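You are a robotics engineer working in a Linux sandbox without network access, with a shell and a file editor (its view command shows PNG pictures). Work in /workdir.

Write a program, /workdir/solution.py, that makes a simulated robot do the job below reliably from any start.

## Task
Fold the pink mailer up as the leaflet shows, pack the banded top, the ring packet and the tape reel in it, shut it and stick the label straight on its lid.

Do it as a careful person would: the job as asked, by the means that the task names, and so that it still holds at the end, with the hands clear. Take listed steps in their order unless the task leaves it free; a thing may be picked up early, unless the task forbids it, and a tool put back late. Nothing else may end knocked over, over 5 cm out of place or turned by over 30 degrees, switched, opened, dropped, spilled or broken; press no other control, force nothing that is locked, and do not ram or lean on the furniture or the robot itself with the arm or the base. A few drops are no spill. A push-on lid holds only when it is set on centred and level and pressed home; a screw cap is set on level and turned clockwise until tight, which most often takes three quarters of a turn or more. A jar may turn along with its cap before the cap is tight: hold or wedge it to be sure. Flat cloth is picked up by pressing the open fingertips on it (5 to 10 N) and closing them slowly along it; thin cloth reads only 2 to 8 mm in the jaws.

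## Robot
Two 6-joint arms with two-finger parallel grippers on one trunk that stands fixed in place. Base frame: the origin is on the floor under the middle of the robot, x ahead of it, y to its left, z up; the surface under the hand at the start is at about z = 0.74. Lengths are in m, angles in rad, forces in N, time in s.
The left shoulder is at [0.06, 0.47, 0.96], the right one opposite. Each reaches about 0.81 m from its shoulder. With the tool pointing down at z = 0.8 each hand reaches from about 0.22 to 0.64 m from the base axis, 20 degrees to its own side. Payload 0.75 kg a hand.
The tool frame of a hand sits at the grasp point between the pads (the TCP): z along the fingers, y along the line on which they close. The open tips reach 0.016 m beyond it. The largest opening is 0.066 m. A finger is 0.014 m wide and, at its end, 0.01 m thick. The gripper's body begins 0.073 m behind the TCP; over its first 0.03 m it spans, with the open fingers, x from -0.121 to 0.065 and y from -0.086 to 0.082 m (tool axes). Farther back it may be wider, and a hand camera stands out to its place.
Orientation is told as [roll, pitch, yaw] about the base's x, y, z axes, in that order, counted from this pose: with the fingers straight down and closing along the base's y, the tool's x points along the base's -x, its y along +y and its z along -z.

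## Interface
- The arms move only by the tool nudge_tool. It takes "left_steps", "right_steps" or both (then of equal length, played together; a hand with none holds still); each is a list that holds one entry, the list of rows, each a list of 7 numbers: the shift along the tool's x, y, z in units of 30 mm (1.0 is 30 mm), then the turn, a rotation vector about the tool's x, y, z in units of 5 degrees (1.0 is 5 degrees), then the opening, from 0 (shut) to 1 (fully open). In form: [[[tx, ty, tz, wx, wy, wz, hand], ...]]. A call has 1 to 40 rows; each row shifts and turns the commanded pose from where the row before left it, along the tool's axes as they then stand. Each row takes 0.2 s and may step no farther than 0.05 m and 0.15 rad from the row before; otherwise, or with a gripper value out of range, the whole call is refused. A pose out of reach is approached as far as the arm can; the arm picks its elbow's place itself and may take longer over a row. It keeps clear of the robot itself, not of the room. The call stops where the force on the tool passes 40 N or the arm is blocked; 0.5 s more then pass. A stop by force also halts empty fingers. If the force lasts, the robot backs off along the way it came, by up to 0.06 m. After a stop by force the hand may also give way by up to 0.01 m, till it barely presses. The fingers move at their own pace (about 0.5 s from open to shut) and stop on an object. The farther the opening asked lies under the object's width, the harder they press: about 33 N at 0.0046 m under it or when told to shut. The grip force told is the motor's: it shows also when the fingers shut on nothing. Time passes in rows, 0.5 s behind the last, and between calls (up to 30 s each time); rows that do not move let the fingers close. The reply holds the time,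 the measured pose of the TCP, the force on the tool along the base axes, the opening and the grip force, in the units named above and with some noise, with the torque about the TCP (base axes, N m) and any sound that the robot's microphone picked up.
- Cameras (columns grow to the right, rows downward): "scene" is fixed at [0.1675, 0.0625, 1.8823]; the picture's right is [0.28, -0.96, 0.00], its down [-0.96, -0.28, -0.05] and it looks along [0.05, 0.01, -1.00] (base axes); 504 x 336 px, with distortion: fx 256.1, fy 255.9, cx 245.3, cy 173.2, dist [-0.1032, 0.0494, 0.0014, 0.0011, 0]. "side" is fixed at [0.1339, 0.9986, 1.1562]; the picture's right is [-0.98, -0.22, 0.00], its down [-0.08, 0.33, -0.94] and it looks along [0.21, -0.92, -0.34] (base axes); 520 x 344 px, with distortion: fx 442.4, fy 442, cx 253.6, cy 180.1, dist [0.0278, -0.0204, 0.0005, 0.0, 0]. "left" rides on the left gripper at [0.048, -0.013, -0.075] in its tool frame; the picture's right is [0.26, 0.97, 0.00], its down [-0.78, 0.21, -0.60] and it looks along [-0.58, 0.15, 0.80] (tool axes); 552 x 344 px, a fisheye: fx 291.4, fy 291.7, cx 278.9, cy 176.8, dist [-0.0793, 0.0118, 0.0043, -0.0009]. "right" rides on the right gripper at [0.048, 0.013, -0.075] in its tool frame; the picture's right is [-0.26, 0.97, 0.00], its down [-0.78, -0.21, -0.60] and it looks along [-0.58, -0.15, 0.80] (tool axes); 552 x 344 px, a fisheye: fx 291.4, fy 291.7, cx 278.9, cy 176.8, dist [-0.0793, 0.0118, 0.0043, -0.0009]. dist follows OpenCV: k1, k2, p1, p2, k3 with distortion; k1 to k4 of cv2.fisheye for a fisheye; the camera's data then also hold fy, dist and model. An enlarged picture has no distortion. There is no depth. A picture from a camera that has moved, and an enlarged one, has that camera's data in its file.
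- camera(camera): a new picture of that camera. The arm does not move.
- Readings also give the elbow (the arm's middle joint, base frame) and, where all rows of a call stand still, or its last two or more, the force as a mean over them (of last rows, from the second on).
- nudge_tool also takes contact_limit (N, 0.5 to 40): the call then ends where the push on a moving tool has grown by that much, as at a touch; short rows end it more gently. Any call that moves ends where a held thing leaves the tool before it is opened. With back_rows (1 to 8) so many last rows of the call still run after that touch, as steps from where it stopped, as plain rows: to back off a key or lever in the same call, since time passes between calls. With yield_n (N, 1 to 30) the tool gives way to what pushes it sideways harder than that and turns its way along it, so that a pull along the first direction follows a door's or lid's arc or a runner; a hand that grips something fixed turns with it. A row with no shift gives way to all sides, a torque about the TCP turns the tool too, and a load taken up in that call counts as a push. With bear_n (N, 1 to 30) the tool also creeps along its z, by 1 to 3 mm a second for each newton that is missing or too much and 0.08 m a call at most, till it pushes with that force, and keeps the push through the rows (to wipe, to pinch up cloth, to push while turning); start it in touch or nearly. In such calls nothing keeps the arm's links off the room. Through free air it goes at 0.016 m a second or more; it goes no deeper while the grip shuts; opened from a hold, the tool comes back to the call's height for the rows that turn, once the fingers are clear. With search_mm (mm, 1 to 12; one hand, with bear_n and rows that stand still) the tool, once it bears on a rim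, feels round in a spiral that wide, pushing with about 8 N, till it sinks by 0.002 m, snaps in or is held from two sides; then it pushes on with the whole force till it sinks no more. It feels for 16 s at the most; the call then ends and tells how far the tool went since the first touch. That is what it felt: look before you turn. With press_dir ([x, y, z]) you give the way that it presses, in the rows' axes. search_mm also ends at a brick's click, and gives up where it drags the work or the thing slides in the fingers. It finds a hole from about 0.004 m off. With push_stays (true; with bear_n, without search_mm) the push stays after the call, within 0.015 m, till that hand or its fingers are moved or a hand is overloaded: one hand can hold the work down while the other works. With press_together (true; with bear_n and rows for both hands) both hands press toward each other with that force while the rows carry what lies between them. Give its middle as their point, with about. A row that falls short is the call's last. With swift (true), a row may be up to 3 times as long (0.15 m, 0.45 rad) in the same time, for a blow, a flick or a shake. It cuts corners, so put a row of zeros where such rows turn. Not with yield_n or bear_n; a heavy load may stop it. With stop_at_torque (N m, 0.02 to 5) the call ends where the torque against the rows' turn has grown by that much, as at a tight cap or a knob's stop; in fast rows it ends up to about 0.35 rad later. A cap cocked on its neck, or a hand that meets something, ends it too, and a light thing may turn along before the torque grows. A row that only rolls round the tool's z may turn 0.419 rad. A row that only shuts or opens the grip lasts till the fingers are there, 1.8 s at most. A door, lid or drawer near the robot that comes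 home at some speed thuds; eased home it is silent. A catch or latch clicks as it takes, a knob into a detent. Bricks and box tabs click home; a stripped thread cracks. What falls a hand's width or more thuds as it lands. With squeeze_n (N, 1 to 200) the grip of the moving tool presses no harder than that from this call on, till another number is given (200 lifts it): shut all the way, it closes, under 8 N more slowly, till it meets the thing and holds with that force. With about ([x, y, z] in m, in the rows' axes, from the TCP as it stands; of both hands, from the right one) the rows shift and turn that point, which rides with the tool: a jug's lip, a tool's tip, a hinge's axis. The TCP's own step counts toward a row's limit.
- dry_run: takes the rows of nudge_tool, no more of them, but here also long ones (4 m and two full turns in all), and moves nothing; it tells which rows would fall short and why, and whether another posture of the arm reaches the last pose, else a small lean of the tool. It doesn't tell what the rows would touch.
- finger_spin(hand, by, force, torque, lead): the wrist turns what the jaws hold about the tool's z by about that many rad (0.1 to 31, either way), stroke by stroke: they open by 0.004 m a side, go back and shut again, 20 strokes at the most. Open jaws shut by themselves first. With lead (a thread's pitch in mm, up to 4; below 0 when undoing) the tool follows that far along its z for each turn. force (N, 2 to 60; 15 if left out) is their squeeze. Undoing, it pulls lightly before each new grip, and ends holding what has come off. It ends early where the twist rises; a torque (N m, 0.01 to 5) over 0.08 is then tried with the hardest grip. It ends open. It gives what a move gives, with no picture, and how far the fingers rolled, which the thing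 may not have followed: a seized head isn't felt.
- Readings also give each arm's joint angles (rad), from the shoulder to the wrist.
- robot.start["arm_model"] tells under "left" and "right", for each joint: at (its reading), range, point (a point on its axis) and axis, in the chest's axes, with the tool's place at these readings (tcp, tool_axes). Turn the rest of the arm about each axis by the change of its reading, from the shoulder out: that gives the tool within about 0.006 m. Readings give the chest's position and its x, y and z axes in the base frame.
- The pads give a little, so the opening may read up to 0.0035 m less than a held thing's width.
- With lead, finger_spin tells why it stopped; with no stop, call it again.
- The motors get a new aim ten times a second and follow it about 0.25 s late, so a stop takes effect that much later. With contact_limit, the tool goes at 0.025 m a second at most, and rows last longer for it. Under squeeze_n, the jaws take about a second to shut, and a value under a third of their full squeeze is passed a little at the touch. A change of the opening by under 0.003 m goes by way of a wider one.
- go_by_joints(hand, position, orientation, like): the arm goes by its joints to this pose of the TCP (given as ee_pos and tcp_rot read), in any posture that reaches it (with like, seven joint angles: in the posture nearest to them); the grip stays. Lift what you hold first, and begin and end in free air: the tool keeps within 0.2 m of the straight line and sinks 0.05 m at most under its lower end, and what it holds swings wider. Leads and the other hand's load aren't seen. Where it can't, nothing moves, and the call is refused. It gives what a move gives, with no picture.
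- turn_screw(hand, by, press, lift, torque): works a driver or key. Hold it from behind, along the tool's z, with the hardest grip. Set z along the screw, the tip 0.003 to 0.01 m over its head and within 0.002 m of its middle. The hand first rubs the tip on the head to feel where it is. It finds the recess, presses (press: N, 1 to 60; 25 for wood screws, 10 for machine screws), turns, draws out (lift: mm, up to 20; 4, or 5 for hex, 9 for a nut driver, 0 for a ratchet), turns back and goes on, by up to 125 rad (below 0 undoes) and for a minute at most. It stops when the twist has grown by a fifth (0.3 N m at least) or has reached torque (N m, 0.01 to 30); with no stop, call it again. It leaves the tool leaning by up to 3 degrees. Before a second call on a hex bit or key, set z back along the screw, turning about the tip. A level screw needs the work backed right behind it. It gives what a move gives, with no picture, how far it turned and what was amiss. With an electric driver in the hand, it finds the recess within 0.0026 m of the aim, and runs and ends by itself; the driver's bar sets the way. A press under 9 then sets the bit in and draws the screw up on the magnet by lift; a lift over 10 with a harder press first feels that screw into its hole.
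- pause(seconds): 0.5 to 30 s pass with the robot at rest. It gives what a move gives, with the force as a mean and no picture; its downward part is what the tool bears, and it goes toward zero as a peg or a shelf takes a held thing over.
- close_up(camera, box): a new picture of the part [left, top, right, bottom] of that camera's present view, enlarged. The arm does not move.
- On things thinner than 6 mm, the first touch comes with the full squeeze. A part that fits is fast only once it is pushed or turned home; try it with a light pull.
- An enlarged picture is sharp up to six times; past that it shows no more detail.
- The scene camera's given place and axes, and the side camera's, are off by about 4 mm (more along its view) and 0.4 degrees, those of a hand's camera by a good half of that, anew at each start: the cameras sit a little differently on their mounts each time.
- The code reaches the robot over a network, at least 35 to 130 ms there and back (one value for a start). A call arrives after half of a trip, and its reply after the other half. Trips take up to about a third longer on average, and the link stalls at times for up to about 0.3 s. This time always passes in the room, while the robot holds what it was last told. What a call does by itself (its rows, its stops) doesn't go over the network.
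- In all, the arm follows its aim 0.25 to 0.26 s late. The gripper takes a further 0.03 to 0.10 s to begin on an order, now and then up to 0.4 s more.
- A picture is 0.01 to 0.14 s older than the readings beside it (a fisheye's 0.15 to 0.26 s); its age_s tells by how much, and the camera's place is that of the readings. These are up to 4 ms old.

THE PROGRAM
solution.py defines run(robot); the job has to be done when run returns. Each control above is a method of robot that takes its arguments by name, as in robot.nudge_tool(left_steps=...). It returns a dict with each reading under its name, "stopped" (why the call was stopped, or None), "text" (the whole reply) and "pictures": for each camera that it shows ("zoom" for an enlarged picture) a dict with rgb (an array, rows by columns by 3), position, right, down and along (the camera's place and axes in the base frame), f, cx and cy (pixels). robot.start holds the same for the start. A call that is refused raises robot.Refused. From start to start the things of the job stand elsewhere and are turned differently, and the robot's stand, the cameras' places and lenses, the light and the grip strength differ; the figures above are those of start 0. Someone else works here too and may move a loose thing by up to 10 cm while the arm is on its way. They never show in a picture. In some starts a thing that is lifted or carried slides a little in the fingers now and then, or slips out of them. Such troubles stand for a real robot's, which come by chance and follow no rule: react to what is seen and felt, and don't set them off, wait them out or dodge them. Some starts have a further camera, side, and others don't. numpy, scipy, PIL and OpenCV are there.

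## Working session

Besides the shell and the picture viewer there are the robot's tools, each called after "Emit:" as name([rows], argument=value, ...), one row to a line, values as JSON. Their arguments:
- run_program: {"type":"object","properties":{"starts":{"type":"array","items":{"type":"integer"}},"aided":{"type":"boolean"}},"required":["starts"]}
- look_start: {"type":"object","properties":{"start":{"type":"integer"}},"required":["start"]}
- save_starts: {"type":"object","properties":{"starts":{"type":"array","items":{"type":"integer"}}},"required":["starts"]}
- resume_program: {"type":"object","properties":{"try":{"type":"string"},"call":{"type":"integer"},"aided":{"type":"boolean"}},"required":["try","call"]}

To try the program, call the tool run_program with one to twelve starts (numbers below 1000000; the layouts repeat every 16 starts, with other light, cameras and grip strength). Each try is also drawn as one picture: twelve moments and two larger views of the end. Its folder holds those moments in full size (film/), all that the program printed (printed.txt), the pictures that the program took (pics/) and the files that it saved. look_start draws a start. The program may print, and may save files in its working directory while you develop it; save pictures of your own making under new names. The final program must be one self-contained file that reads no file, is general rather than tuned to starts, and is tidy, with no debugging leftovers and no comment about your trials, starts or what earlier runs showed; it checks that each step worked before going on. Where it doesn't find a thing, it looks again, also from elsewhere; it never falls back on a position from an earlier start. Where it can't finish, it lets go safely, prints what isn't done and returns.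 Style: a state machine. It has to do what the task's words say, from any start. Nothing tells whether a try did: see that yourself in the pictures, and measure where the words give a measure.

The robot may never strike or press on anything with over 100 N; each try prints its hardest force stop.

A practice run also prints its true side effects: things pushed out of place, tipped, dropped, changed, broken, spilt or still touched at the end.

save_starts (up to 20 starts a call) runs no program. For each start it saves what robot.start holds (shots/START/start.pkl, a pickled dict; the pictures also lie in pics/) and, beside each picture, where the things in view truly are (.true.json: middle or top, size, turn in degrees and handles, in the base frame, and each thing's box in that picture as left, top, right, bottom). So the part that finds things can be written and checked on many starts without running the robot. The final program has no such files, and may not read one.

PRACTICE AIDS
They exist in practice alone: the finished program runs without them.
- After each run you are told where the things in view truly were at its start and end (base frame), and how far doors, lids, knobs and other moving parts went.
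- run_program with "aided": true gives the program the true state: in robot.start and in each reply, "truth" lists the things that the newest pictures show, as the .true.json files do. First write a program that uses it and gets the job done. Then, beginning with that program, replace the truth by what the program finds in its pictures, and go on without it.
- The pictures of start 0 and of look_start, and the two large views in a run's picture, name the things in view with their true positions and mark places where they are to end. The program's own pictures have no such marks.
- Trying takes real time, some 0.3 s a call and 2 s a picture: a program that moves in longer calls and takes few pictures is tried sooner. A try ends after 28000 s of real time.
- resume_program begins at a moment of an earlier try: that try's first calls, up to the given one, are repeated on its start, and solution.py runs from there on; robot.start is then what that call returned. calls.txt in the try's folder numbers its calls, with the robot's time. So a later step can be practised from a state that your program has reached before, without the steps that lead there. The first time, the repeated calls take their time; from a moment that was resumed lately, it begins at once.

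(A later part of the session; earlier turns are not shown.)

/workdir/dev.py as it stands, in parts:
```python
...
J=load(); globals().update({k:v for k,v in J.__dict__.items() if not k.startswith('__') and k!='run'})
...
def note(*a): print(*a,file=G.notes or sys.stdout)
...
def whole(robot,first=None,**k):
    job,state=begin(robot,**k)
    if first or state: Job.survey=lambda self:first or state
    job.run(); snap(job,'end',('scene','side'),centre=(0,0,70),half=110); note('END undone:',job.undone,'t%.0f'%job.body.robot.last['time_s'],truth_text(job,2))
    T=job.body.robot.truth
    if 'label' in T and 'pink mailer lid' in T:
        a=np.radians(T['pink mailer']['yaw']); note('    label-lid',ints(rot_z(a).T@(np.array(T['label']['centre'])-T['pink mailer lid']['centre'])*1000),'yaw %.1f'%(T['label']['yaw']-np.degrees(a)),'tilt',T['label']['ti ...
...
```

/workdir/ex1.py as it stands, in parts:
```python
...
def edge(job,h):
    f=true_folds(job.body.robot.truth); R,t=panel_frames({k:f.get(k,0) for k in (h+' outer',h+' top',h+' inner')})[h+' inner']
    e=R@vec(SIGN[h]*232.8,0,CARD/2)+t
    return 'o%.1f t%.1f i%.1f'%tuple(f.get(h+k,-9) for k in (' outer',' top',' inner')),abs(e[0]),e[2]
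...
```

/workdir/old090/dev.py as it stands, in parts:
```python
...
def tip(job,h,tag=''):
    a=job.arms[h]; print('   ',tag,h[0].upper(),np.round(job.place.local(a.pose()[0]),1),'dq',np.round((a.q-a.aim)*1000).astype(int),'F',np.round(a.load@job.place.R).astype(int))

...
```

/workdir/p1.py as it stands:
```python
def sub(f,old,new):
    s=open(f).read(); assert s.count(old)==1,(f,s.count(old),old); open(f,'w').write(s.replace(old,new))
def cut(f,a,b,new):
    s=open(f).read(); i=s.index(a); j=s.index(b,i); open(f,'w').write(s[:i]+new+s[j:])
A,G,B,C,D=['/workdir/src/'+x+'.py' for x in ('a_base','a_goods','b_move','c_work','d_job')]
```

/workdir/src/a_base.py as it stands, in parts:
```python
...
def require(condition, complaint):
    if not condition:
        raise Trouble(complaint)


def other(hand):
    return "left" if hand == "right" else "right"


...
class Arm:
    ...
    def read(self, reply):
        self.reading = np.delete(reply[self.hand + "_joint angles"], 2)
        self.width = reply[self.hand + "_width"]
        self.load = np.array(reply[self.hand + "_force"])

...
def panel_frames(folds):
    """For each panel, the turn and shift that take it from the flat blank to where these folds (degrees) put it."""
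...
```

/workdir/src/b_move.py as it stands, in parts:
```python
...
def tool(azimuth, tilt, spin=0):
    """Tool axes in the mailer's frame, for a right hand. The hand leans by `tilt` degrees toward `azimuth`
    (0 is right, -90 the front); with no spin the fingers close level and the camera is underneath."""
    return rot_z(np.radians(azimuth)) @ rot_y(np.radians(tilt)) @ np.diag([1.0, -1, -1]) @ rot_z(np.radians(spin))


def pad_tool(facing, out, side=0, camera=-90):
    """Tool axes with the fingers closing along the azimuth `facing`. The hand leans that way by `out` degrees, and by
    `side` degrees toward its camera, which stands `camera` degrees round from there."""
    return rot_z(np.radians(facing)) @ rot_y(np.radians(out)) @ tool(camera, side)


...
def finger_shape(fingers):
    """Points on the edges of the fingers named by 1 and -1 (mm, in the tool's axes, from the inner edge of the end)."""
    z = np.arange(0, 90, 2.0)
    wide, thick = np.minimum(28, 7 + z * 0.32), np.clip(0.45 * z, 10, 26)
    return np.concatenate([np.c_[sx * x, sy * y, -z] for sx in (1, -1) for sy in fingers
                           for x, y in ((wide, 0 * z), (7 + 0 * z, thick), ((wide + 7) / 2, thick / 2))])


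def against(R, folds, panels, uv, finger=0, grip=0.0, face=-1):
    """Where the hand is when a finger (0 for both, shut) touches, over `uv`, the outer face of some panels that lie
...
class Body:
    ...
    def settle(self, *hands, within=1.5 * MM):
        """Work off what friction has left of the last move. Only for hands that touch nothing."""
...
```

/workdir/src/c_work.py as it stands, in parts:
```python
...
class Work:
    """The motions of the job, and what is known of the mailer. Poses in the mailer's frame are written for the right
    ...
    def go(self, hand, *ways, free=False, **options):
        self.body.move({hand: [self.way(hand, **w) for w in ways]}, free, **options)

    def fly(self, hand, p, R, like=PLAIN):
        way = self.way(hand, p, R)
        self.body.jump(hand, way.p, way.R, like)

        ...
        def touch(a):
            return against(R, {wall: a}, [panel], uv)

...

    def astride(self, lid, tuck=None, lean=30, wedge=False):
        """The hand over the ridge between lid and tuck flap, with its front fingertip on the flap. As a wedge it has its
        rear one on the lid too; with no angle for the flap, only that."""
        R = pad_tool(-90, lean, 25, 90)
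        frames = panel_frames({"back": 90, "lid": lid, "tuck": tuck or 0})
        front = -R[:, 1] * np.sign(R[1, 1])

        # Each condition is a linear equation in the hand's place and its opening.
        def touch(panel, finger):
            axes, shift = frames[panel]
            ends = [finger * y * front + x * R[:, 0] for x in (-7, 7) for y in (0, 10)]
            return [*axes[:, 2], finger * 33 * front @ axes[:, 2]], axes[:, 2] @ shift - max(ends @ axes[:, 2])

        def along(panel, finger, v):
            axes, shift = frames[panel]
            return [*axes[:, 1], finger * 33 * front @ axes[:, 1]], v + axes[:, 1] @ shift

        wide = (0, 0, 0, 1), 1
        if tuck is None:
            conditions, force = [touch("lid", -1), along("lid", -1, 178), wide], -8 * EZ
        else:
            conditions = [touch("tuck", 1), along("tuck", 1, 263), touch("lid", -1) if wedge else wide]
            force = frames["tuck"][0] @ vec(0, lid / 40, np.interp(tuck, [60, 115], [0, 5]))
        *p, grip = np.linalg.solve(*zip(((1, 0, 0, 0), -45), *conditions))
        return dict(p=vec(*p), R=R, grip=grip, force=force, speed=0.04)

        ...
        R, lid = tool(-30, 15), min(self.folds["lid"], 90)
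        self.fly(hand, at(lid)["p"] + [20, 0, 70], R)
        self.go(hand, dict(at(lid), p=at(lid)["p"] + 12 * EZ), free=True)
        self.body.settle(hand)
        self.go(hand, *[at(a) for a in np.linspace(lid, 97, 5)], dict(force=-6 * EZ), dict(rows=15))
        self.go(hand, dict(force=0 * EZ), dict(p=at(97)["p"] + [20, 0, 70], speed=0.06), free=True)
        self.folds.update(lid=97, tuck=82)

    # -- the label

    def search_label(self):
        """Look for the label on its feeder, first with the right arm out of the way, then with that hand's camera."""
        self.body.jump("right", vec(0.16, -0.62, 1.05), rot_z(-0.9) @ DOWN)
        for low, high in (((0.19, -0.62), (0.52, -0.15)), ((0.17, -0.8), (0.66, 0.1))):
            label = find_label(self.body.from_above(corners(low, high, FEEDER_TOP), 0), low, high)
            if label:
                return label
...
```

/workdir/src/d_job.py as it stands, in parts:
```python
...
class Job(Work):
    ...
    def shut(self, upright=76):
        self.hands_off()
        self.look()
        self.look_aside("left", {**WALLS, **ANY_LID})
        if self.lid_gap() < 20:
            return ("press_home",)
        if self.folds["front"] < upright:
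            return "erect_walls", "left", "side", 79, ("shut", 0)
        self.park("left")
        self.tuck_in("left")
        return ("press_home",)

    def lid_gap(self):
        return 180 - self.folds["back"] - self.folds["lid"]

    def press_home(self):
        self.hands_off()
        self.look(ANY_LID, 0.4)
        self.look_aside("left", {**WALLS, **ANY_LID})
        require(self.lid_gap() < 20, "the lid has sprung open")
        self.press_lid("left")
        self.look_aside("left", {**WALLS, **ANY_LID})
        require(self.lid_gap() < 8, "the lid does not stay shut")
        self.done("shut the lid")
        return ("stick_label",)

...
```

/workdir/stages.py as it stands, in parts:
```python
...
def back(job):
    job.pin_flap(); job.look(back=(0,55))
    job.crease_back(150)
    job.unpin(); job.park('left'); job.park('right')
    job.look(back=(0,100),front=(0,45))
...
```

```bash
cd /workdir && python - <<'EOF'
from p1 import *
s=open(C).read()
a=s.index("    def astride(self"); b=s.index("    # -- the label")
open('old_astride.txt','w').write(s[a:b])
new='''    def back_up(self, hand):
        """Set the shut fingertips behind the back wall, so that the box cannot slide back. Gives their place."""
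        R = tool(25, 60)
        p = against(R, {"back": 88}, ["back"], (55, 86))
        self.fly(hand, p + [100, 10, 70], R)
        self.go(hand, dict(p=p + [50, 12, 15], R=R, grip=0), dict(p=p + [0, 8, 0]), free=True)
        self.body.settle(hand)
        self.go(hand, dict(p=p, speed=0.02))
        return p

    @staticmethod
    def on_tuck(lid, tuck):
        """The shut fingertips on the tuck flap. The lid's angle is counted from upright."""
        R = pad_tool(-90, np.interp(lid + tuck, [90, 165], [-10, 25]), 25, 90)
        return dict(p=against(R, {"back": 90, "lid": lid, "tuck": tuck}, ["tuck"], (-45, 262)), R=R, grip=0, speed=0.04)

    def steer(self, hand, backing, path):
        """Lead tuck flap and lid through pairs of angles with the fingertips on the flap. The arms are soft, so each step
        makes up for how far this hand has been held back, and for how far the box has pushed the other one."""
        first, extra = self.on_tuck(*path[0]), np.zeros(3)
        self.go(hand, dict(first, p=first["p"] + 14 * EZ), free=True)
        self.body.settle(hand)
        for angles in path:
            way = self.on_tuck(*angles)
            goal = way["p"] + np.clip(self.tip(other(hand))[1] - backing[1], 0, 12) * EY
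            self.go(hand, dict(way, p=goal + extra))
            extra = np.clip(extra + 0.8 * (goal - self.tip(hand)), [-12, -8, -10], [12, 22, 4])

    def tuck_in(self, hand):
        """Bend the lid's crease first, with the tuck flap outside, so that the lid follows a light touch. Then steer
        the flap in behind the front wall, where it holds by itself."""
        stop = other(hand)
        backing = self.back_up(stop)
        lid, tuck = 90 - self.lid_gap(), self.folds["tuck"]
        first = self.on_tuck(lid, tuck)
        self.fly(hand, first["p"] + [30, 0, 50], first["R"])
        if lid < 28:
            self.steer(hand, backing, [(lid, tuck), (lid + 4, 70), *((a, 85) for a in np.linspace(lid + 10, 66, 6)), (66, 85)])
            self.go(hand, self.on_tuck(52, 76), self.on_tuck(38, 60), self.on_tuck(30, 44), free=True)
            self.folds["lid"] = lid = 34
        self.steer(hand, backing, [(lid, tuck), (lid + 4, 72), (lid + 5, 86), (min(lid + 4, 43), 99), (39, 109), (39, 117),
                                   (40, 118), (44, 118), (48, 118), (52, 117), (57, 114), (62, 111), (63, 110)])
        p = self.tip(hand)
        self.go(hand, dict(p=p + [0, -18, 8], speed=0.03), dict(p=p + [20, -30, 60]), dict(p=vec(120, -50, 190), speed=0.12),
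                free=True)
        self.go(stop, dict(p=backing + [10, 7, 0]), dict(p=backing + [100, 10, 70]), free=True)
        self.folds.update(lid=60, tuck=105)

    def lid_gap(self):
        return 180 - self.folds["back"] - self.folds["lid"]

    def press_lid(self, hand):
        """Press the lid home near its front edge."""
        def at(gap, rise=0):
            return dict(p=against(R, {"back": 89, "lid": 91 - gap}, ["lid"], (0, 196)) + rise * EZ, R=R, grip=0, speed=0.04)

        R, gap = tool(-30, 15), max(self.lid_gap(), 5)
        self.fly(hand, at(gap)["p"] + [20, 0, 70], R)
        self.go(hand, at(gap, 14), free=True)
        self.body.settle(hand)
        self.go(hand, *map(at, np.linspace(gap, 0, 5)), dict(force=-8 * EZ), dict(rows=25))
        self.go(hand, dict(force=0 * EZ), dict(p=at(0)["p"] + [20, 0, 70], speed=0.06), free=True)
        self.folds.update(back=90, lid=92, tuck=86)

'''
open(C,'w').write(s[:a]+new+s[b:])
sub(D,'''        if self.lid_gap() < 20:
            return ("press_home",)''','''        if self.tucked():
            return ("press_home",)''')
sub(D,'''    def lid_gap(self):
        return 180 - self.folds["back"] - self.folds["lid"]
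''','''    def tucked(self):
        return self.lid_gap() < 20 or self.lid_gap() < 44 and self.folds["tuck"] > 85
''')
sub(D,'''require(self.lid_gap() < 20, "the lid has sprung open")''','''require(self.tucked(), "the tuck flap is not behind the front wall")''')
EOF
cat > ex5.py <<'EOF'
from dev import *
import textwrap
ns=dict(J.__dict__); exec(textwrap.dedent(open('/workdir/old_astride.txt').read()),ns)
Work.astride=ns['astride']
S=Work.tuck_in
def O(self,hand):
    stop=other(hand); backing=self.back_up(stop)
    lid,tuck=90-self.lid_gap(),self.folds["tuck"]
    self.on_tuck=lambda l,t:dict(self.astride(l,t),force=0*EZ)
    first=self.on_tuck(lid,tuck); self.fly(hand,first["p"]+[30,0,50],first["R"])
    try: self.steer(hand,backing,[(lid,tuck),(lid+4,72),(lid+5,86),(min(lid+4,43),99),(39,109),(39,116),(40,117),(44,117),(48,117),(52,116),(56,115)])
    finally: del self.on_tuck
    self.go(hand,self.astride(57,115,wedge=True),dict(rows=2))
    self.go(hand,*[self.astride(a,lean=lean) for a,lean in((63,12),(72,-5))],dict(rows=3))
    R=self.astride(72,lean=-5)['R']
    self.go(hand,dict(force=0*EZ),dict(p=self.tip(hand)-70*R[:,2]),dict(p=vec(120,-36,190),speed=0.12),free=True)
    self.go(stop,dict(p=backing+[10,7,0]),dict(p=backing+[100,10,70]),free=True)
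    self.folds.update(lid=70,tuck=100)
def tuck_in(self,hand):
    self.attempts=getattr(self,'attempts',0)+1
    use=O if self.attempts%2==0 and self.lid_gap()<65 else S
    note('  variant',use.__name__); use(self,hand)
Work.tuck_in=tuck_in
EOF
cat > solution.py <<'EOF'
import sys; sys.path.insert(0,'/workdir')
from ex5 import whole
def run(robot): whole(robot, snaps=('tuck_in','press_lid'))
EOF
python - <<'EOF'
import sys; sys.path.insert(0,'/workdir')
from ex5 import *
for a in ((-2,54),(2,70),(8,85),(30,85),(66,85),(52,76),(38,60),(30,44),(34,54),(38,72),(39,86),(38,99),(39,109),(39,117),(44,118),(48,118),(52,117),(57,114),(62,111),(63,110)):
    w=Work.on_tuck(*a); P=finger_shape([1,-1])@w['R'].T+w['p']
    ax,sh=panel_frames({'back':90,'lid':a[0],'tuck':a[1]})['tuck']; Q=(P-sh)@ax
    m=(Q[:,1]>217)&(Q[:,1]<283.3)&(abs(Q[:,0])<67); k=np.where(m)[0][Q[m,2].argmax()]
    print(a,np.round(w['p']),'contact u,s',np.round(Q[k,:2]-[0,217.3]),'lowest',np.round(P[P[:,2].argmin()]),'tip',np.round(ax@vec(0,283.3,0)+sh))
EOF
sed -i "s/return p,{\*\*f/return p,{**f/" rehearse.py; python rehearse.py
```

```text
(-2, 54) [-45.  22. 204.] contact u,s [-39.  52.] lowest [-39.  32. 199.] tip [  0.   1. 211.]
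(2, 70) [-45.   5. 189.] contact u,s [-39.  54.] lowest [-39.  14. 184.] tip [  0. -17. 191.]
(8, 85) [-45.  -9. 173.] contact u,s [-39.  35.] lowest [-39.   0. 168.] tip [  0. -30. 167.]
(30, 85) [-45. -42. 145.] contact u,s [-39.  37.] lowest [-39. -52. 142.] tip [  0. -59. 130.]
(66, 85) [-45. -69.  79.] contact u,s [-39.  39.] lowest [-39. -77.  73.] tip [  0. -71.  56.]
(52, 76) [-45. -67. 113.] contact u,s [-39.  38.] lowest [-39. -76. 108.] tip [  0. -79.  94.]
(38, 60) [-45. -55. 150.] contact u,s [-39.  36.] lowest [-39. -45. 146.] tip [  0. -75. 142.]
(30, 44) [-45. -40. 174.] contact u,s [-39.  54.] lowest [-39. -31. 170.] tip [  0. -62. 176.]
(34, 54) [-45. -49. 161.] contact u,s [-39.  35.] lowest [-39. -39. 156.] tip [  0. -70. 157.]
(38, 72) [-45. -54. 141.] contact u,s [-39.  36.] lowest [-39. -44. 138.] tip [  0. -72. 128.]
(39, 86) [-45. -52. 130.] contact u,s [-39.  37.] lowest [-39. -62. 126.] tip [  0. -66. 112.]
(38, 99) [-45. -47. 123.] contact u,s [-39.  38.] lowest [-39. -56. 118.] tip [  0. -56. 102.]
(39, 109) [-45. -43. 116.] contact u,s [-39.  39.] lowest [-39. -52. 110.] tip [  0. -47.  93.]
(39, 117) [-45. -39. 112.] contact u,s [-39.  40.] lowest [-39. -47. 106.] tip [  0. -39.  89.]
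(44, 118) [-45. -41. 104.] contact u,s [-39.  40.] lowest [-39. -49.  97.] tip [  0. -39.  81.]
(48, 118) [-45. -43.  97.] contact u,s [-39.  41.] lowest [-39. -51.  91.] tip [  0. -39.  74.]
(52, 117) [-45. -45.  91.] contact u,s [-39.  41.] lowest [-39. -53.  84.] tip [  0. -40.  69.]
(57, 114) [-45. -49.  84.] contact u,s [-39.  42.] lowest [-39. -57.  77.] tip [  0. -42.  61.]
(62, 111) [-45. -52.  76.] contact u,s [-39.  42.] lowest [-39. -60.  69.] tip [  0. -44.  54.]
(63, 110) [-45. -52.  75.] contact u,s [-39.  42.] lowest [-39. -60.  68.] tip [  0. -45.  52.]
ok 0.18 -0.05 -0.33
ok 0.25 -0.05 -0.33
    enter_fork<tip_blank right [ 0.58  1.16  0.87 -1.88 -0.87  2.78] reach 0.572
ok 0.25 0.07 -0.215
ok 0.18 0.07 -0.215
ok 0.2 0.0 -0.378
```

```bash
cd /workdir && python - <<'EOF'
from p1 import *
sub(C,'''        self.go(hand, dict(p=p + [0, -18, 8], speed=0.03), dict(p=p + [20, -30, 60]), dict(p=vec(120, -50, 190), speed=0.12),
                free=True)''','''        self.go(hand, dict(p=p + 3 * EZ, speed=0.03), dict(p=p + [0, -18, 10], speed=0.03), dict(p=p + [20, -30, 60]),
                dict(p=vec(120, -50, 190), speed=0.12), free=True)''')
EOF
python rehearse.py; python -c "import ex5"; rm -rf old111; cp -r src old111
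```

```text
ok 0.18 -0.05 -0.33
ok 0.25 -0.05 -0.33
    enter_fork<tip_blank right [ 0.58  1.16  0.87 -1.88 -0.87  2.78] reach 0.572
ok 0.25 0.07 -0.215
ok 0.18 0.07 -0.215
ok 0.2 0.0 -0.378
```

Emit:
run_program(starts=[96,97,98,99,100,101,102,103,104,105,106,107], aided=true)

```text
start 96: the program ran to its end; ended at 1123 s after 577 calls; force stops 0; side effects: none; picture: runs/111_start96/film.png
truly, at the start (base frame, m): pink mailer middle [0.26, 0.005, 0.741], turned -114.0 degrees; banded top middle [0.398, 0.374, 0.757], turned -94.0 degrees; pink mailer inside top [0.264, 0.003, 0.743], turned -114.0 degrees; ring packet middle [0.309, 0.486, 0.748], turned 176.0 degrees; tape reel middle [0.251, 0.37, 0.757], turned -98.0 degrees; label middle [0.276, -0.337, 0.815], turned -91.0 degrees; pink mailer back wall middle [0.339, -0.03, 0.741], turned to -0.0 degrees (shut 90.0, open 0.0); pink mailer left outer wall middle [0.309, 0.115, 0.741], turned to -0.0 degrees (shut 90.0, open 0.0); pink mailer left back ear middle [0.379, 0.063, 0.741], turned to 0.0 degrees (shut 90.0, open 0.0); pink mailer front wall middle [0.183, 0.04, 0.741], turned to -0.0 degrees (shut 90.0, open 0.0); pink mailer left front ear middle [0.225, 0.132, 0.741], turned to -0.0 degrees (shut 90.0, open 0.0); pink mailer left wall top middle [0.326, 0.151, 0.741], turned to 0.0 degrees (shut 90.0, open 0.0); pink mailer right back ear middle [0.296, -0.122, 0.741], turned to 0.0 degrees (shut 90.0, open 0.0); pink mailer right outer wall middle [0.211, -0.105, 0.741], turned to -0.0 degrees (shut 90.0, open 0.0); pink mailer lid middle [0.415, -0.064, 0.741], turned to -0.0 degrees (shut 90.0, open 0.0); pink mailer left lid wing middle [0.454, 0.026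, 0.741], turned to 0.0 degrees (shut 90.0, open 0.0)
truly, at the end (base frame, m): pink mailer middle [0.364, 0.037, 0.741], turned -98.0 degrees; label middle [0.363, 0.015, 0.816], turned -97.0 degrees; label feeder middle [0.316, -0.338, 0.777], turned -91.0 degrees; small green board middle [0.329, 0.384, 0.744], turned -98.0 degrees; skirt on a hanger middle [0.498, -0.725, 1.092], turned -178.0 degrees; pink mailer left wall top middle [0.375, 0.117, 0.815], turned to 85.8 degrees (shut 90.0, open 0.0); pink mailer left front ear middle [0.346, 0.121, 0.778], turned to 89.4 degrees (shut 90.0, open 0.0); pink mailer left outer wall middle [0.376, 0.12, 0.778], turned to 89.6 degrees (shut 90.0, open 0.0); pink mailer left lid wing middle [0.377, 0.108, 0.788], turned to 89.8 degrees (shut 90.0, open 0.0); pink mailer left inner wall middle [0.375, 0.113, 0.779], turned to 93.6 degrees (shut 90.0, open 0.0); blouse on a hanger middle [0.494, -0.803, 1.118], turned 178.0 degrees; pink mailer right wall top middle [0.352, -0.042, 0.815], turned to 84.3 degrees (shut 90.0, open 0.0)
truly, parts that move: pink mailer back wall turns from 90 (shut) to 0 (open) degrees: -0 at the start, -0.6 to 95.9 on the way, 90.2 at the end; pink mailer left outer wall turns from 90 (shut) to 0 (open) degrees: -0 at the start, -0.9 to 90.3 on the way, 89.6 at the end; pink mailer left back ear turns from 90 (shut) to 0 (open) degrees: 0 at the start, -13.8 to 147.5 on the way, 89.4 at the end; pink mailer front wall turns from 90 (shut) to 0 (open) degrees: -0 at the start, -0 to 139.7 on the way, 86.3 at the end; pink mailer left front ear turns from 90 (shut) to 0 (open) degrees: -0 at the start, -6.7 to 158.9 on the way, 89.4 at the end; pink mailer left wall top turns from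 90 (shut) to 0 (open) degrees: 0 at the start, -1.1 to 91.3 on the way, 85.8 at the end; pink mailer right back ear turns from 90 (shut) to 0 (open) degrees: 0 at the start, -13.8 to 147.6 on the way, 89.4 at the end; pink mailer right outer wall turns from 90 (shut) to 0 (open) degrees: -0 at the start, -2.2 to 90.3 on the way, 89.6 at the end

start 97: the program ran to its end; ended at 1170 s after 605 calls; force stops 0; side effects: none; picture: runs/111_start97/film.png
truly, at the start (base frame, m): pink mailer middle [0.307, 0.043, 0.741], turned -75.0 degrees; banded top middle [0.451, 0.558, 0.748], turned 163.0 degrees; pink mailer inside top [0.311, 0.044, 0.743], turned -75.0 degrees; ring packet middle [0.35, 0.44, 0.757], turned -98.0 degrees; tape reel middle [0.263, 0.293, 0.75], turned 0.0 degrees; label middle [0.329, -0.308, 0.815], turned -92.0 degrees; pink mailer front wall middle [0.225, 0.021, 0.741], turned to -0.0 degrees (shut 90.0, open 0.0); pink mailer back wall middle [0.39, 0.065, 0.741], turned to -0.0 degrees (shut 90.0, open 0.0); pink mailer right front ear middle [0.251, -0.076, 0.741], turned to -0.0 degrees (shut 90.0, open 0.0); pink mailer left front ear middle [0.2, 0.12, 0.741], turned to -0.0 degrees (shut 90.0, open 0.0); pink mailer right outer wall middle [0.337, -0.073, 0.741], turned to -0.0 degrees (shut 90.0, open 0.0); pink mailer left outer wall middle [0.277, 0.159, 0.742], turned to 0.0 degrees (shut 90.0, open 0.0); pink mailer right back ear middle [0.414, -0.034, 0.741], turned to 0.0 degrees (shut 90.0, open 0.0); pink mailer left back ear middle [0.362, 0.163, 0.741], turned to 0.0 degrees (shut 90.0, open 0.0); pink mailer right wall top middle [0.347, -0.112, 0.741], turned to 0.0 degrees (shut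 90.0, open 0.0); pink mailer left wall top middle [0.266, 0.198, 0.742], turned to -0.0 degrees (shut 90.0, open 0.0)
truly, at the end (base frame, m): pink mailer middle [0.344, 0.038, 0.741], turned -108.0 degrees; tape reel middle [0.348, 0.036, 0.784], turned 162.0 degrees; label middle [0.329, -0.308, 0.815], turned -92.0 degrees; label feeder middle [0.369, -0.309, 0.777], turned -92.0 degrees; small green board middle [0.355, 0.42, 0.744], turned -90.0 degrees; skirt on a hanger middle [0.548, -0.675, 1.092], turned -178.0 degrees; pink mailer left lid wing middle [0.363, 0.108, 0.831], turned to 90.3 degrees (shut 90.0, open 0.0); pink mailer left wall top middle [0.368, 0.115, 0.815], turned to 85.5 degrees (shut 90.0, open 0.0); pink mailer left front ear middle [0.337, 0.125, 0.779], turned to 89.6 degrees (shut 90.0, open 0.0); pink mailer tuck flap middle [0.3, 0.052, 0.873], turned to 69.1 degrees (shut 90.0, open 0.0); pink mailer left outer wall middle [0.369, 0.118, 0.778], turned to 89.6 degrees (shut 90.0, open 0.0); blouse on a hanger middle [0.544, -0.753, 1.118], turned 178.0 degrees; pink mailer lid middle [0.359, 0.034, 0.85], turned to 40.9 degrees (shut 90.0, open 0.0); pink mailer right wall top middle [0.32, -0.038, 0.815], turned to 84.9 degrees (shut 90.0, open 0.0); pink mailer right lid wing middle [0.32, -0.029, 0.831], turned to 91.1 degrees (shut 90.0, open 0.0)
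truly, parts that move: pink mailer front wall turns from 90 (shut) to 0 (open) degrees: -0 at the start, -0 to 138.2 on the way, 81.7 at the end; pink mailer back wall turns from 90 (shut) to 0 (open) degrees: -0 at the start, -0.6 to 92.9 on the way, 91 at the end; pink mailer right front ear turns from 90 (shut) to 0 (open) degrees: -0 at the start, -4.4 to 159.7 on the way, 89.7 at the end; pink mailer left front ear turns from 90 (shut) to 0 (open) degrees: -0 at the start, -4.4 to 160.1 on the way, 89.6 at the end; pink mailer right outer wall turns from 90 (shut) to 0 (open) degrees: -0 at the start, -1.7 to 90.3 on the way, 89.6 at the end; pink mailer left outer wall turns from 90 (shut) to 0 (open) degrees: 0 at the start, -1.4 to 90.4 on the way, 89.6 at the end; pink mailer right back ear turns from 90 (shut) to 0 (open) degrees: 0 at the start, -18.4 to 145.5 on the way, 89.4 at the end; pink mailer left back ear turns from 90 (shut) to 0 (open) degrees: 0 at the start, -18.4 to 146.5 on the way, 89.4 at the end
Stopped: the tuck flap is not behind the front wall. Not done: shut the lid; stick the label on.

start 98: the program ran to its end; ended at 1171 s after 600 calls; force stops 0; side effects: none; picture: runs/111_start98/film.png
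truly, at the start (base frame, m): pink mailer middle [0.247, -0.004, 0.741], turned -64.0 degrees; banded top middle [0.423, 0.333, 0.757], turned -91.0 degrees; pink mailer inside top [0.251, -0.002, 0.743], turned -64.0 degrees; ring packet middle [0.35, 0.359, 0.757], turned -103.0 degrees; tape reel middle [0.276, 0.321, 0.757], turned -95.0 degrees; label middle [0.274, -0.375, 0.815], turned -90.0 degrees; pink mailer right back ear middle [0.367, -0.059, 0.741], turned to 0.0 degrees (shut 90.0, open 0.0); pink mailer right outer wall middle [0.299, -0.112, 0.741], turned to -0.0 degrees (shut 90.0, open 0.0); pink mailer back wall middle [0.324, 0.033, 0.741], turned to -0.0 degrees (shut 90.0, open 0.0); pink mailer right wall top middle [0.316, -0.148, 0.741], turned to 0.0 degrees (shut 90.0, open 0.0); pink mailer right lid wing middle [0.441, -0.02, 0.741], turned to 0.0 degrees (shut 90.0, open 0.0); pink mailer right inner wall middle [0.333, -0.183, 0.741], turned to 0.0 degrees (shut 90.0, open 0.0); small green board middle [0.353, 0.339, 0.744], turned -95.0 degrees; pink mailer lid middle [0.4, 0.07, 0.741], turned to -0.0 degrees (shut 90.0, open 0.0); pink mailer right front ear middle [0.215, -0.132, 0.741], turned to -0.0 degrees (shut 90.0, open 0.0); pink mailer front wall middle [0.17, -0.041, 0.741], turned to -0.0 degrees (shut 90.0, open 0.0)
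truly, at the end (base frame, m): pink mailer middle [0.355, 0.03, 0.741], turned -100.0 degrees; ring packet middle [0.36, 0.027, 0.768], turned 170.0 degrees; tape reel middle [0.361, 0.026, 0.784], turned -120.0 degrees; label middle [0.355, 0.009, 0.814], turned -99.0 degrees; label feeder middle [0.315, -0.375, 0.777], turned -90.0 degrees; small green board middle [0.353, 0.339, 0.744], turned -95.0 degrees; pink mailer left wall top middle [0.369, 0.109, 0.814], turned to 93.1 degrees (shut 90.0, open 0.0); pink mailer left front ear middle [0.339, 0.114, 0.779], turned to 89.5 degrees (shut 90.0, open 0.0); skirt on a hanger middle [0.498, -0.775, 1.092], turned -178.0 degrees; pink mailer left outer wall middle [0.37, 0.112, 0.778], turned to 89.6 degrees (shut 90.0, open 0.0); pink mailer left inner wall middle [0.369, 0.105, 0.779], turned to 86.3 degrees (shut 90.0, open 0.0); pink mailer left lid wing middle [0.371, 0.099, 0.786], turned to 92.8 degrees (shut 90.0, open 0.0); pink mailer right wall top middle [0.341, -0.049, 0.815], turned to 84.2 degrees (shut 90.0, open 0.0)
truly, parts that move: pink mailer right back ear turns from 90 (shut) to 0 (open) degrees: 0 at the start, -16.3 to 151.6 on the way, 89.4 at the end; pink mailer right outer wall turns from 90 (shut) to 0 (open) degrees: -0 at the start, -0.4 to 90.4 on the way, 89.6 at the end; pink mailer back wall turns from 90 (shut) to 0 (open) degrees: -0 at the start, -0.7 to 92.8 on the way, 91 at the end; pink mailer right wall top turns from 90 (shut) to 0 (open) degrees: 0 at the start, -1.1 to 93.3 on the way, 84.2 at the end; pink mailer right lid wing turns from 90 (shut) to 0 (open) degrees: 0 at the start, -8.5 to 156.3 on the way, 89.2 at the end; pink mailer right inner wall turns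 from 90 (shut) to 0 (open) degrees: 0 at the start, -0.1 to 111.6 on the way, 95.2 at the end; pink mailer lid turns from 90 (shut) to 0 (open) degrees: -0 at the start, -1 to 91.8 on the way, 91.7 at the end; pink mailer right front ear turns from 90 (shut) to 0 (open) degrees: -0 at the start, -9 to 158.3 on the way, 89.4 at the end

start 99: the program ran to its end; ended at 1148 s after 568 calls; force stops 0; side effects: none; picture: runs/111_start99/film.png
truly, at the start (base frame, m): pink mailer middle [0.327, -0.014, 0.741], turned -125.0 degrees; banded top middle [0.421, 0.354, 0.757], turned -90.0 degrees; pink mailer inside top [0.33, -0.016, 0.743], turned -125.0 degrees; ring packet middle [0.439, 0.49, 0.748], turned -4.0 degrees; tape reel middle [0.275, 0.341, 0.757], turned -94.0 degrees; label middle [0.324, -0.325, 0.815], turned -90.0 degrees; small green board middle [0.352, 0.36, 0.744], turned -94.0 degrees; pink mailer back wall middle [0.397, -0.063, 0.741], turned to -0.0 degrees (shut 90.0, open 0.0); pink mailer front wall middle [0.257, 0.035, 0.741], turned to -0.0 degrees (shut 90.0, open 0.0); pink mailer left outer wall middle [0.396, 0.084, 0.741], turned to -0.0 degrees (shut 90.0, open 0.0); pink mailer left back ear middle [0.454, 0.021, 0.741], turned to 0.0 degrees (shut 90.0, open 0.0); pink mailer right back ear middle [0.337, -0.145, 0.741], turned to 0.0 degrees (shut 90.0, open 0.0); pink mailer right outer wall middle [0.258, -0.112, 0.741], turned to -0.0 degrees (shut 90.0, open 0.0); pink mailer left front ear middle [0.317, 0.118, 0.741], turned to -0.0 degrees (shut 90.0, open 0.0); pink mailer lid middle [0.466, -0.112, 0.741], turned to -0.0 degrees (shut 90.0, open 0.0); pink mailer left wall top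 middle [0.419, 0.117, 0.741], turned to 0.0 degrees (shut 90.0, open 0.0)
truly, at the end (base frame, m): pink mailer middle [0.357, 0.02, 0.741], turned -100.0 degrees; ring packet middle [0.361, 0.017, 0.768], turned 170.0 degrees; tape reel middle [0.362, 0.022, 0.784], turned -134.0 degrees; label middle [0.365, -0.001, 0.819], turned -99.0 degrees; label feeder middle [0.365, -0.325, 0.777], turned -90.0 degrees; small green board middle [0.352, 0.36, 0.744], turned -94.0 degrees; pink mailer left wall top middle [0.37, 0.099, 0.814], turned to 94.1 degrees (shut 90.0, open 0.0); skirt on a hanger middle [0.548, -0.725, 1.092], turned -178.0 degrees; pink mailer left front ear middle [0.34, 0.104, 0.778], turned to 89.4 degrees (shut 90.0, open 0.0); pink mailer left outer wall middle [0.371, 0.102, 0.778], turned to 89.6 degrees (shut 90.0, open 0.0); pink mailer left lid wing middle [0.377, 0.088, 0.791], turned to 93.4 degrees (shut 90.0, open 0.0); pink mailer right wall top middle [0.344, -0.059, 0.814], turned to 92.0 degrees (shut 90.0, open 0.0); pink mailer left back ear middle [0.401, 0.094, 0.778], turned to 89.4 degrees (shut 90.0, open 0.0); pink mailer right outer wall middle [0.343, -0.062, 0.778], turned to 89.6 degrees (shut 90.0, open 0.0)
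truly, parts that move: pink mailer back wall turns from 90 (shut) to 0 (open) degrees: -0 at the start, -0.7 to 92.8 on the way, 84.3 at the end; pink mailer front wall turns from 90 (shut) to 0 (open) degrees: -0 at the start, -0 to 139.7 on the way, 84.5 at the end; pink mailer left outer wall turns from 90 (shut) to 0 (open) degrees: -0 at the start, -0.3 to 90.5 on the way, 89.6 at the end; pink mailer left back ear turns from 90 (shut) to 0 (open) degrees: 0 at the start, -13.1 to 147.7 on the way, 89.4 at the end; pink mailer right back ear turns from 90 (shut) to 0 (open) degrees: 0 at the start, -13.1 to 153.5 on the way, 89.4 at the end; pink mailer right outer wall turns from 90 (shut) to 0 (open) degrees: -0 at the start, -1 to 90.3 on the way, 89.6 at the end; pink mailer left front ear turns from 90 (shut) to 0 (open) degrees: -0 at the start, -6.7 to 160.3 on the way, 89.4 at the end; pink mailer lid turns from 90 (shut) to 0 (open) degrees: -0 at the start, -1.1 to 95.7 on the way, 91.8 at the end

start 100: the program ran to its end; ended at 1184 s after 617 calls; force stops 0; side effects: none; picture: runs/111_start100/film.png
truly, at the start (base frame, m): pink mailer middle [0.295, -0.067, 0.741], turned -112.0 degrees; banded top middle [0.434, 0.316, 0.757], turned -83.0 degrees; pink mailer inside top [0.298, -0.068, 0.743], turned -112.0 degrees; ring packet middle [0.358, 0.332, 0.757], turned -95.0 degrees; tape reel middle [0.291, 0.283, 0.757], turned -87.0 degrees; label middle [0.328, -0.437, 0.815], turned -89.0 degrees; pink mailer left inner wall middle [0.37, 0.117, 0.741], turned to 0.0 degrees (shut 90.0, open 0.0); pink mailer left wall top middle [0.355, 0.081, 0.741], turned to 0.0 degrees (shut 90.0, open 0.0); pink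 mailer left outer wall middle [0.34, 0.044, 0.741], turned to -0.0 degrees (shut 90.0, open 0.0); pink mailer left front ear middle [0.255, 0.059, 0.741], turned to -0.0 degrees (shut 90.0, open 0.0); small green board middle [0.364, 0.312, 0.744], turned -87.0 degrees; pink mailer front wall middle [0.216, -0.035, 0.741], turned to -0.0 degrees (shut 90.0, open 0.0); pink mailer left back ear middle [0.411, -0.005, 0.741], turned to 0.0 degrees (shut 90.0, open 0.0); pink mailer right outer wall middle [0.249, -0.178, 0.741], turned to -0.0 degrees (shut 90.0, open 0.0); pink mailer back wall middle [0.374, -0.099, 0.741], turned to -0.0 degrees (shut 90.0, open 0.0); pink mailer right front ear middle [0.178, -0.129, 0.741], turned to -0.0 degrees (shut 90.0, open 0.0)
truly, at the end (base frame, m): pink mailer middle [0.356, 0.032, 0.741], turned -103.0 degrees; label middle [0.354, 0.011, 0.814], turned -102.0 degrees; label feeder middle [0.369, -0.436, 0.777], turned -90.0 degrees; small green board middle [0.364, 0.312, 0.744], turned -87.0 degrees; pink mailer left wall top middle [0.374, 0.111, 0.814], turned to 92.0 degrees (shut 90.0, open 0.0); pink mailer left front ear middle [0.347, 0.117, 0.777], turned to 89.4 degrees (shut 90.0, open 0.0); pink mailer left outer wall middle [0.374, 0.114, 0.778], turned to 89.6 degrees (shut 90.0, open 0.0); pink mailer left inner wall middle [0.373, 0.107, 0.779], turned to 87.4 degrees (shut 90.0, open 0.0); pink mailer left lid wing middle [0.375, 0.101, 0.786], turned to 91.9 degrees (shut 90.0, open 0.0); pink mailer right wall top middle [0.339, -0.046, 0.814], turned to 90.4 degrees (shut 90.0, open 0.0)
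truly, parts that move: pink mailer left inner wall turns from 90 (shut) to 0 (open) degrees: 0 at the start, 0 to 111 on the way, 87.4 at the end; pink mailer left wall top turns from 90 (shut) to 0 (open) degrees: 0 at the start, -0.1 to 94.9 on the way, 92 at the end; pink mailer left outer wall turns from 90 (shut) to 0 (open) degrees: -0 at the start, -1.9 to 90.4 on the way, 89.6 at the end; pink mailer left front ear turns from 90 (shut) to 0 (open) degrees: -0 at the start, -9 to 156.4 on the way, 89.4 at the end; pink mailer front wall turns from 90 (shut) to 0 (open) degrees: -0 at the start, -0 to 141 on the way, 89.3 at the end; pink mailer left back ear turns from 90 (shut) to 0 (open) degrees: 0 at the start, -17.5 to 144 on the way, 89.4 at the end; pink mailer right outer wall turns from 90 (shut) to 0 (open) degrees: -0 at the start, -0.6 to 90.4 on the way, 89.6 at the end; pink mailer back wall turns from 90 (shut) to 0 (open) degrees: -0 at the start, -0.7 to 92.8 on the way, 90.7 at the end

start 101: the program ran to its end; ended at 1061 s after 535 calls; force stops 0; side effects: none; picture: runs/111_start101/film.png
truly, at the start (base frame, m): pink mailer middle [0.334, 0.048, 0.741], turned -101.0 degrees; banded top middle [0.448, 0.372, 0.757], turned -83.0 degrees; pink mailer inside top [0.338, 0.047, 0.743], turned -101.0 degrees; ring packet middle [0.372, 0.389, 0.757], turned -95.0 degrees; tape reel middle [0.304, 0.341, 0.757], turned -87.0 degrees; label middle [0.324, -0.325, 0.815], turned -90.0 degrees; small green board middle [0.378, 0.369, 0.744], turned -87.0 degrees; pink mailer left inner wall middle [0.373, 0.243, 0.741], turned to 0.0 degrees (shut 90.0, open 0.0); pink mailer right front ear middle [0.232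, -0.035, 0.741], turned to -0.0 degrees (shut 90.0, open 0.0); pink mailer right outer wall middle [0.31, -0.07, 0.741], turned to -0.0 degrees (shut 90.0, open 0.0); pink mailer front wall middle [0.25, 0.065, 0.741], turned to -0.0 degrees (shut 90.0, open 0.0); pink mailer right wall top middle [0.302, -0.109, 0.741], turned to 0.0 degrees (shut 90.0, open 0.0); pink mailer left wall top middle [0.365, 0.205, 0.741], turned to 0.0 degrees (shut 90.0, open 0.0); pink mailer right back ear middle [0.396, -0.068, 0.741], turned to 0.0 degrees (shut 90.0, open 0.0); pink mailer back wall middle [0.418, 0.031, 0.741], turned to -0.0 degrees (shut 90.0, open 0.0); pink mailer right inner wall middle [0.295, -0.147, 0.741], turned to 0.0 degrees (shut 90.0, open 0.0)
truly, at the end (base frame, m): pink mailer middle [0.36, 0.051, 0.741], turned -90.0 degrees; tape reel middle [0.365, 0.05, 0.784], turned -148.0 degrees; label middle [0.364, 0.029, 0.814], turned -90.0 degrees; label feeder middle [0.365, -0.325, 0.777], turned -90.0 degrees; small green board middle [0.378, 0.369, 0.744], turned -87.0 degrees; pink mailer left wall top middle [0.36, 0.132, 0.814], turned to 93.7 degrees (shut 90.0, open 0.0); pink mailer left front ear middle [0.329, 0.132, 0.778], turned to 89.4 degrees (shut 90.0, open 0.0); skirt on a hanger middle [0.548, -0.725, 1.092], turned -178.0 degrees; pink mailer left outer wall middle [0.36, 0.135, 0.778], turned to 89.6 degrees (shut 90.0, open 0.0); pink mailer left inner wall middle [0.36, 0.128, 0.778], turned to 85.7 degrees (shut 90.0, open 0.0); pink mailer left lid wing middle [0.368, 0.122, 0.786], turned to 92.4 degrees (shut 90.0, open 0.0); pink mailer lid middle [0.365, 0.051, 0.812], turned to 95.5 degrees (shut 90.0, open 0.0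)
truly, parts that move: pink mailer left inner wall turns from 90 (shut) to 0 (open) degrees: 0 at the start, 0 to 110 on the way, 85.7 at the end; pink mailer right front ear turns from 90 (shut) to 0 (open) degrees: -0 at the start, -7.5 to 158.4 on the way, 89.4 at the end; pink mailer right outer wall turns from 90 (shut) to 0 (open) degrees: -0 at the start, -2 to 90.3 on the way, 89.6 at the end; pink mailer front wall turns from 90 (shut) to 0 (open) degrees: -0 at the start, -0 to 140.2 on the way, 84.2 at the end; pink mailer right wall top turns from 90 (shut) to 0 (open) degrees: 0 at the start, -0.7 to 93.7 on the way, 88.1 at the end; pink mailer left wall top turns from 90 (shut) to 0 (open) degrees: 0 at the start, -1.6 to 94.2 on the way, 93.7 at the end; pink mailer right back ear turns from 90 (shut) to 0 (open) degrees: 0 at the start, -15.1 to 151.3 on the way, 89.4 at the end; pink mailer back wall turns from 90 (shut) to 0 (open) degrees: -0 at the start, -0.7 to 91.1 on the way, 87.3 at the end

start 102: the program ran to its end; ended at 1110 s after 581 calls; force stops 0; side effects: none; picture: runs/111_start102/film.png
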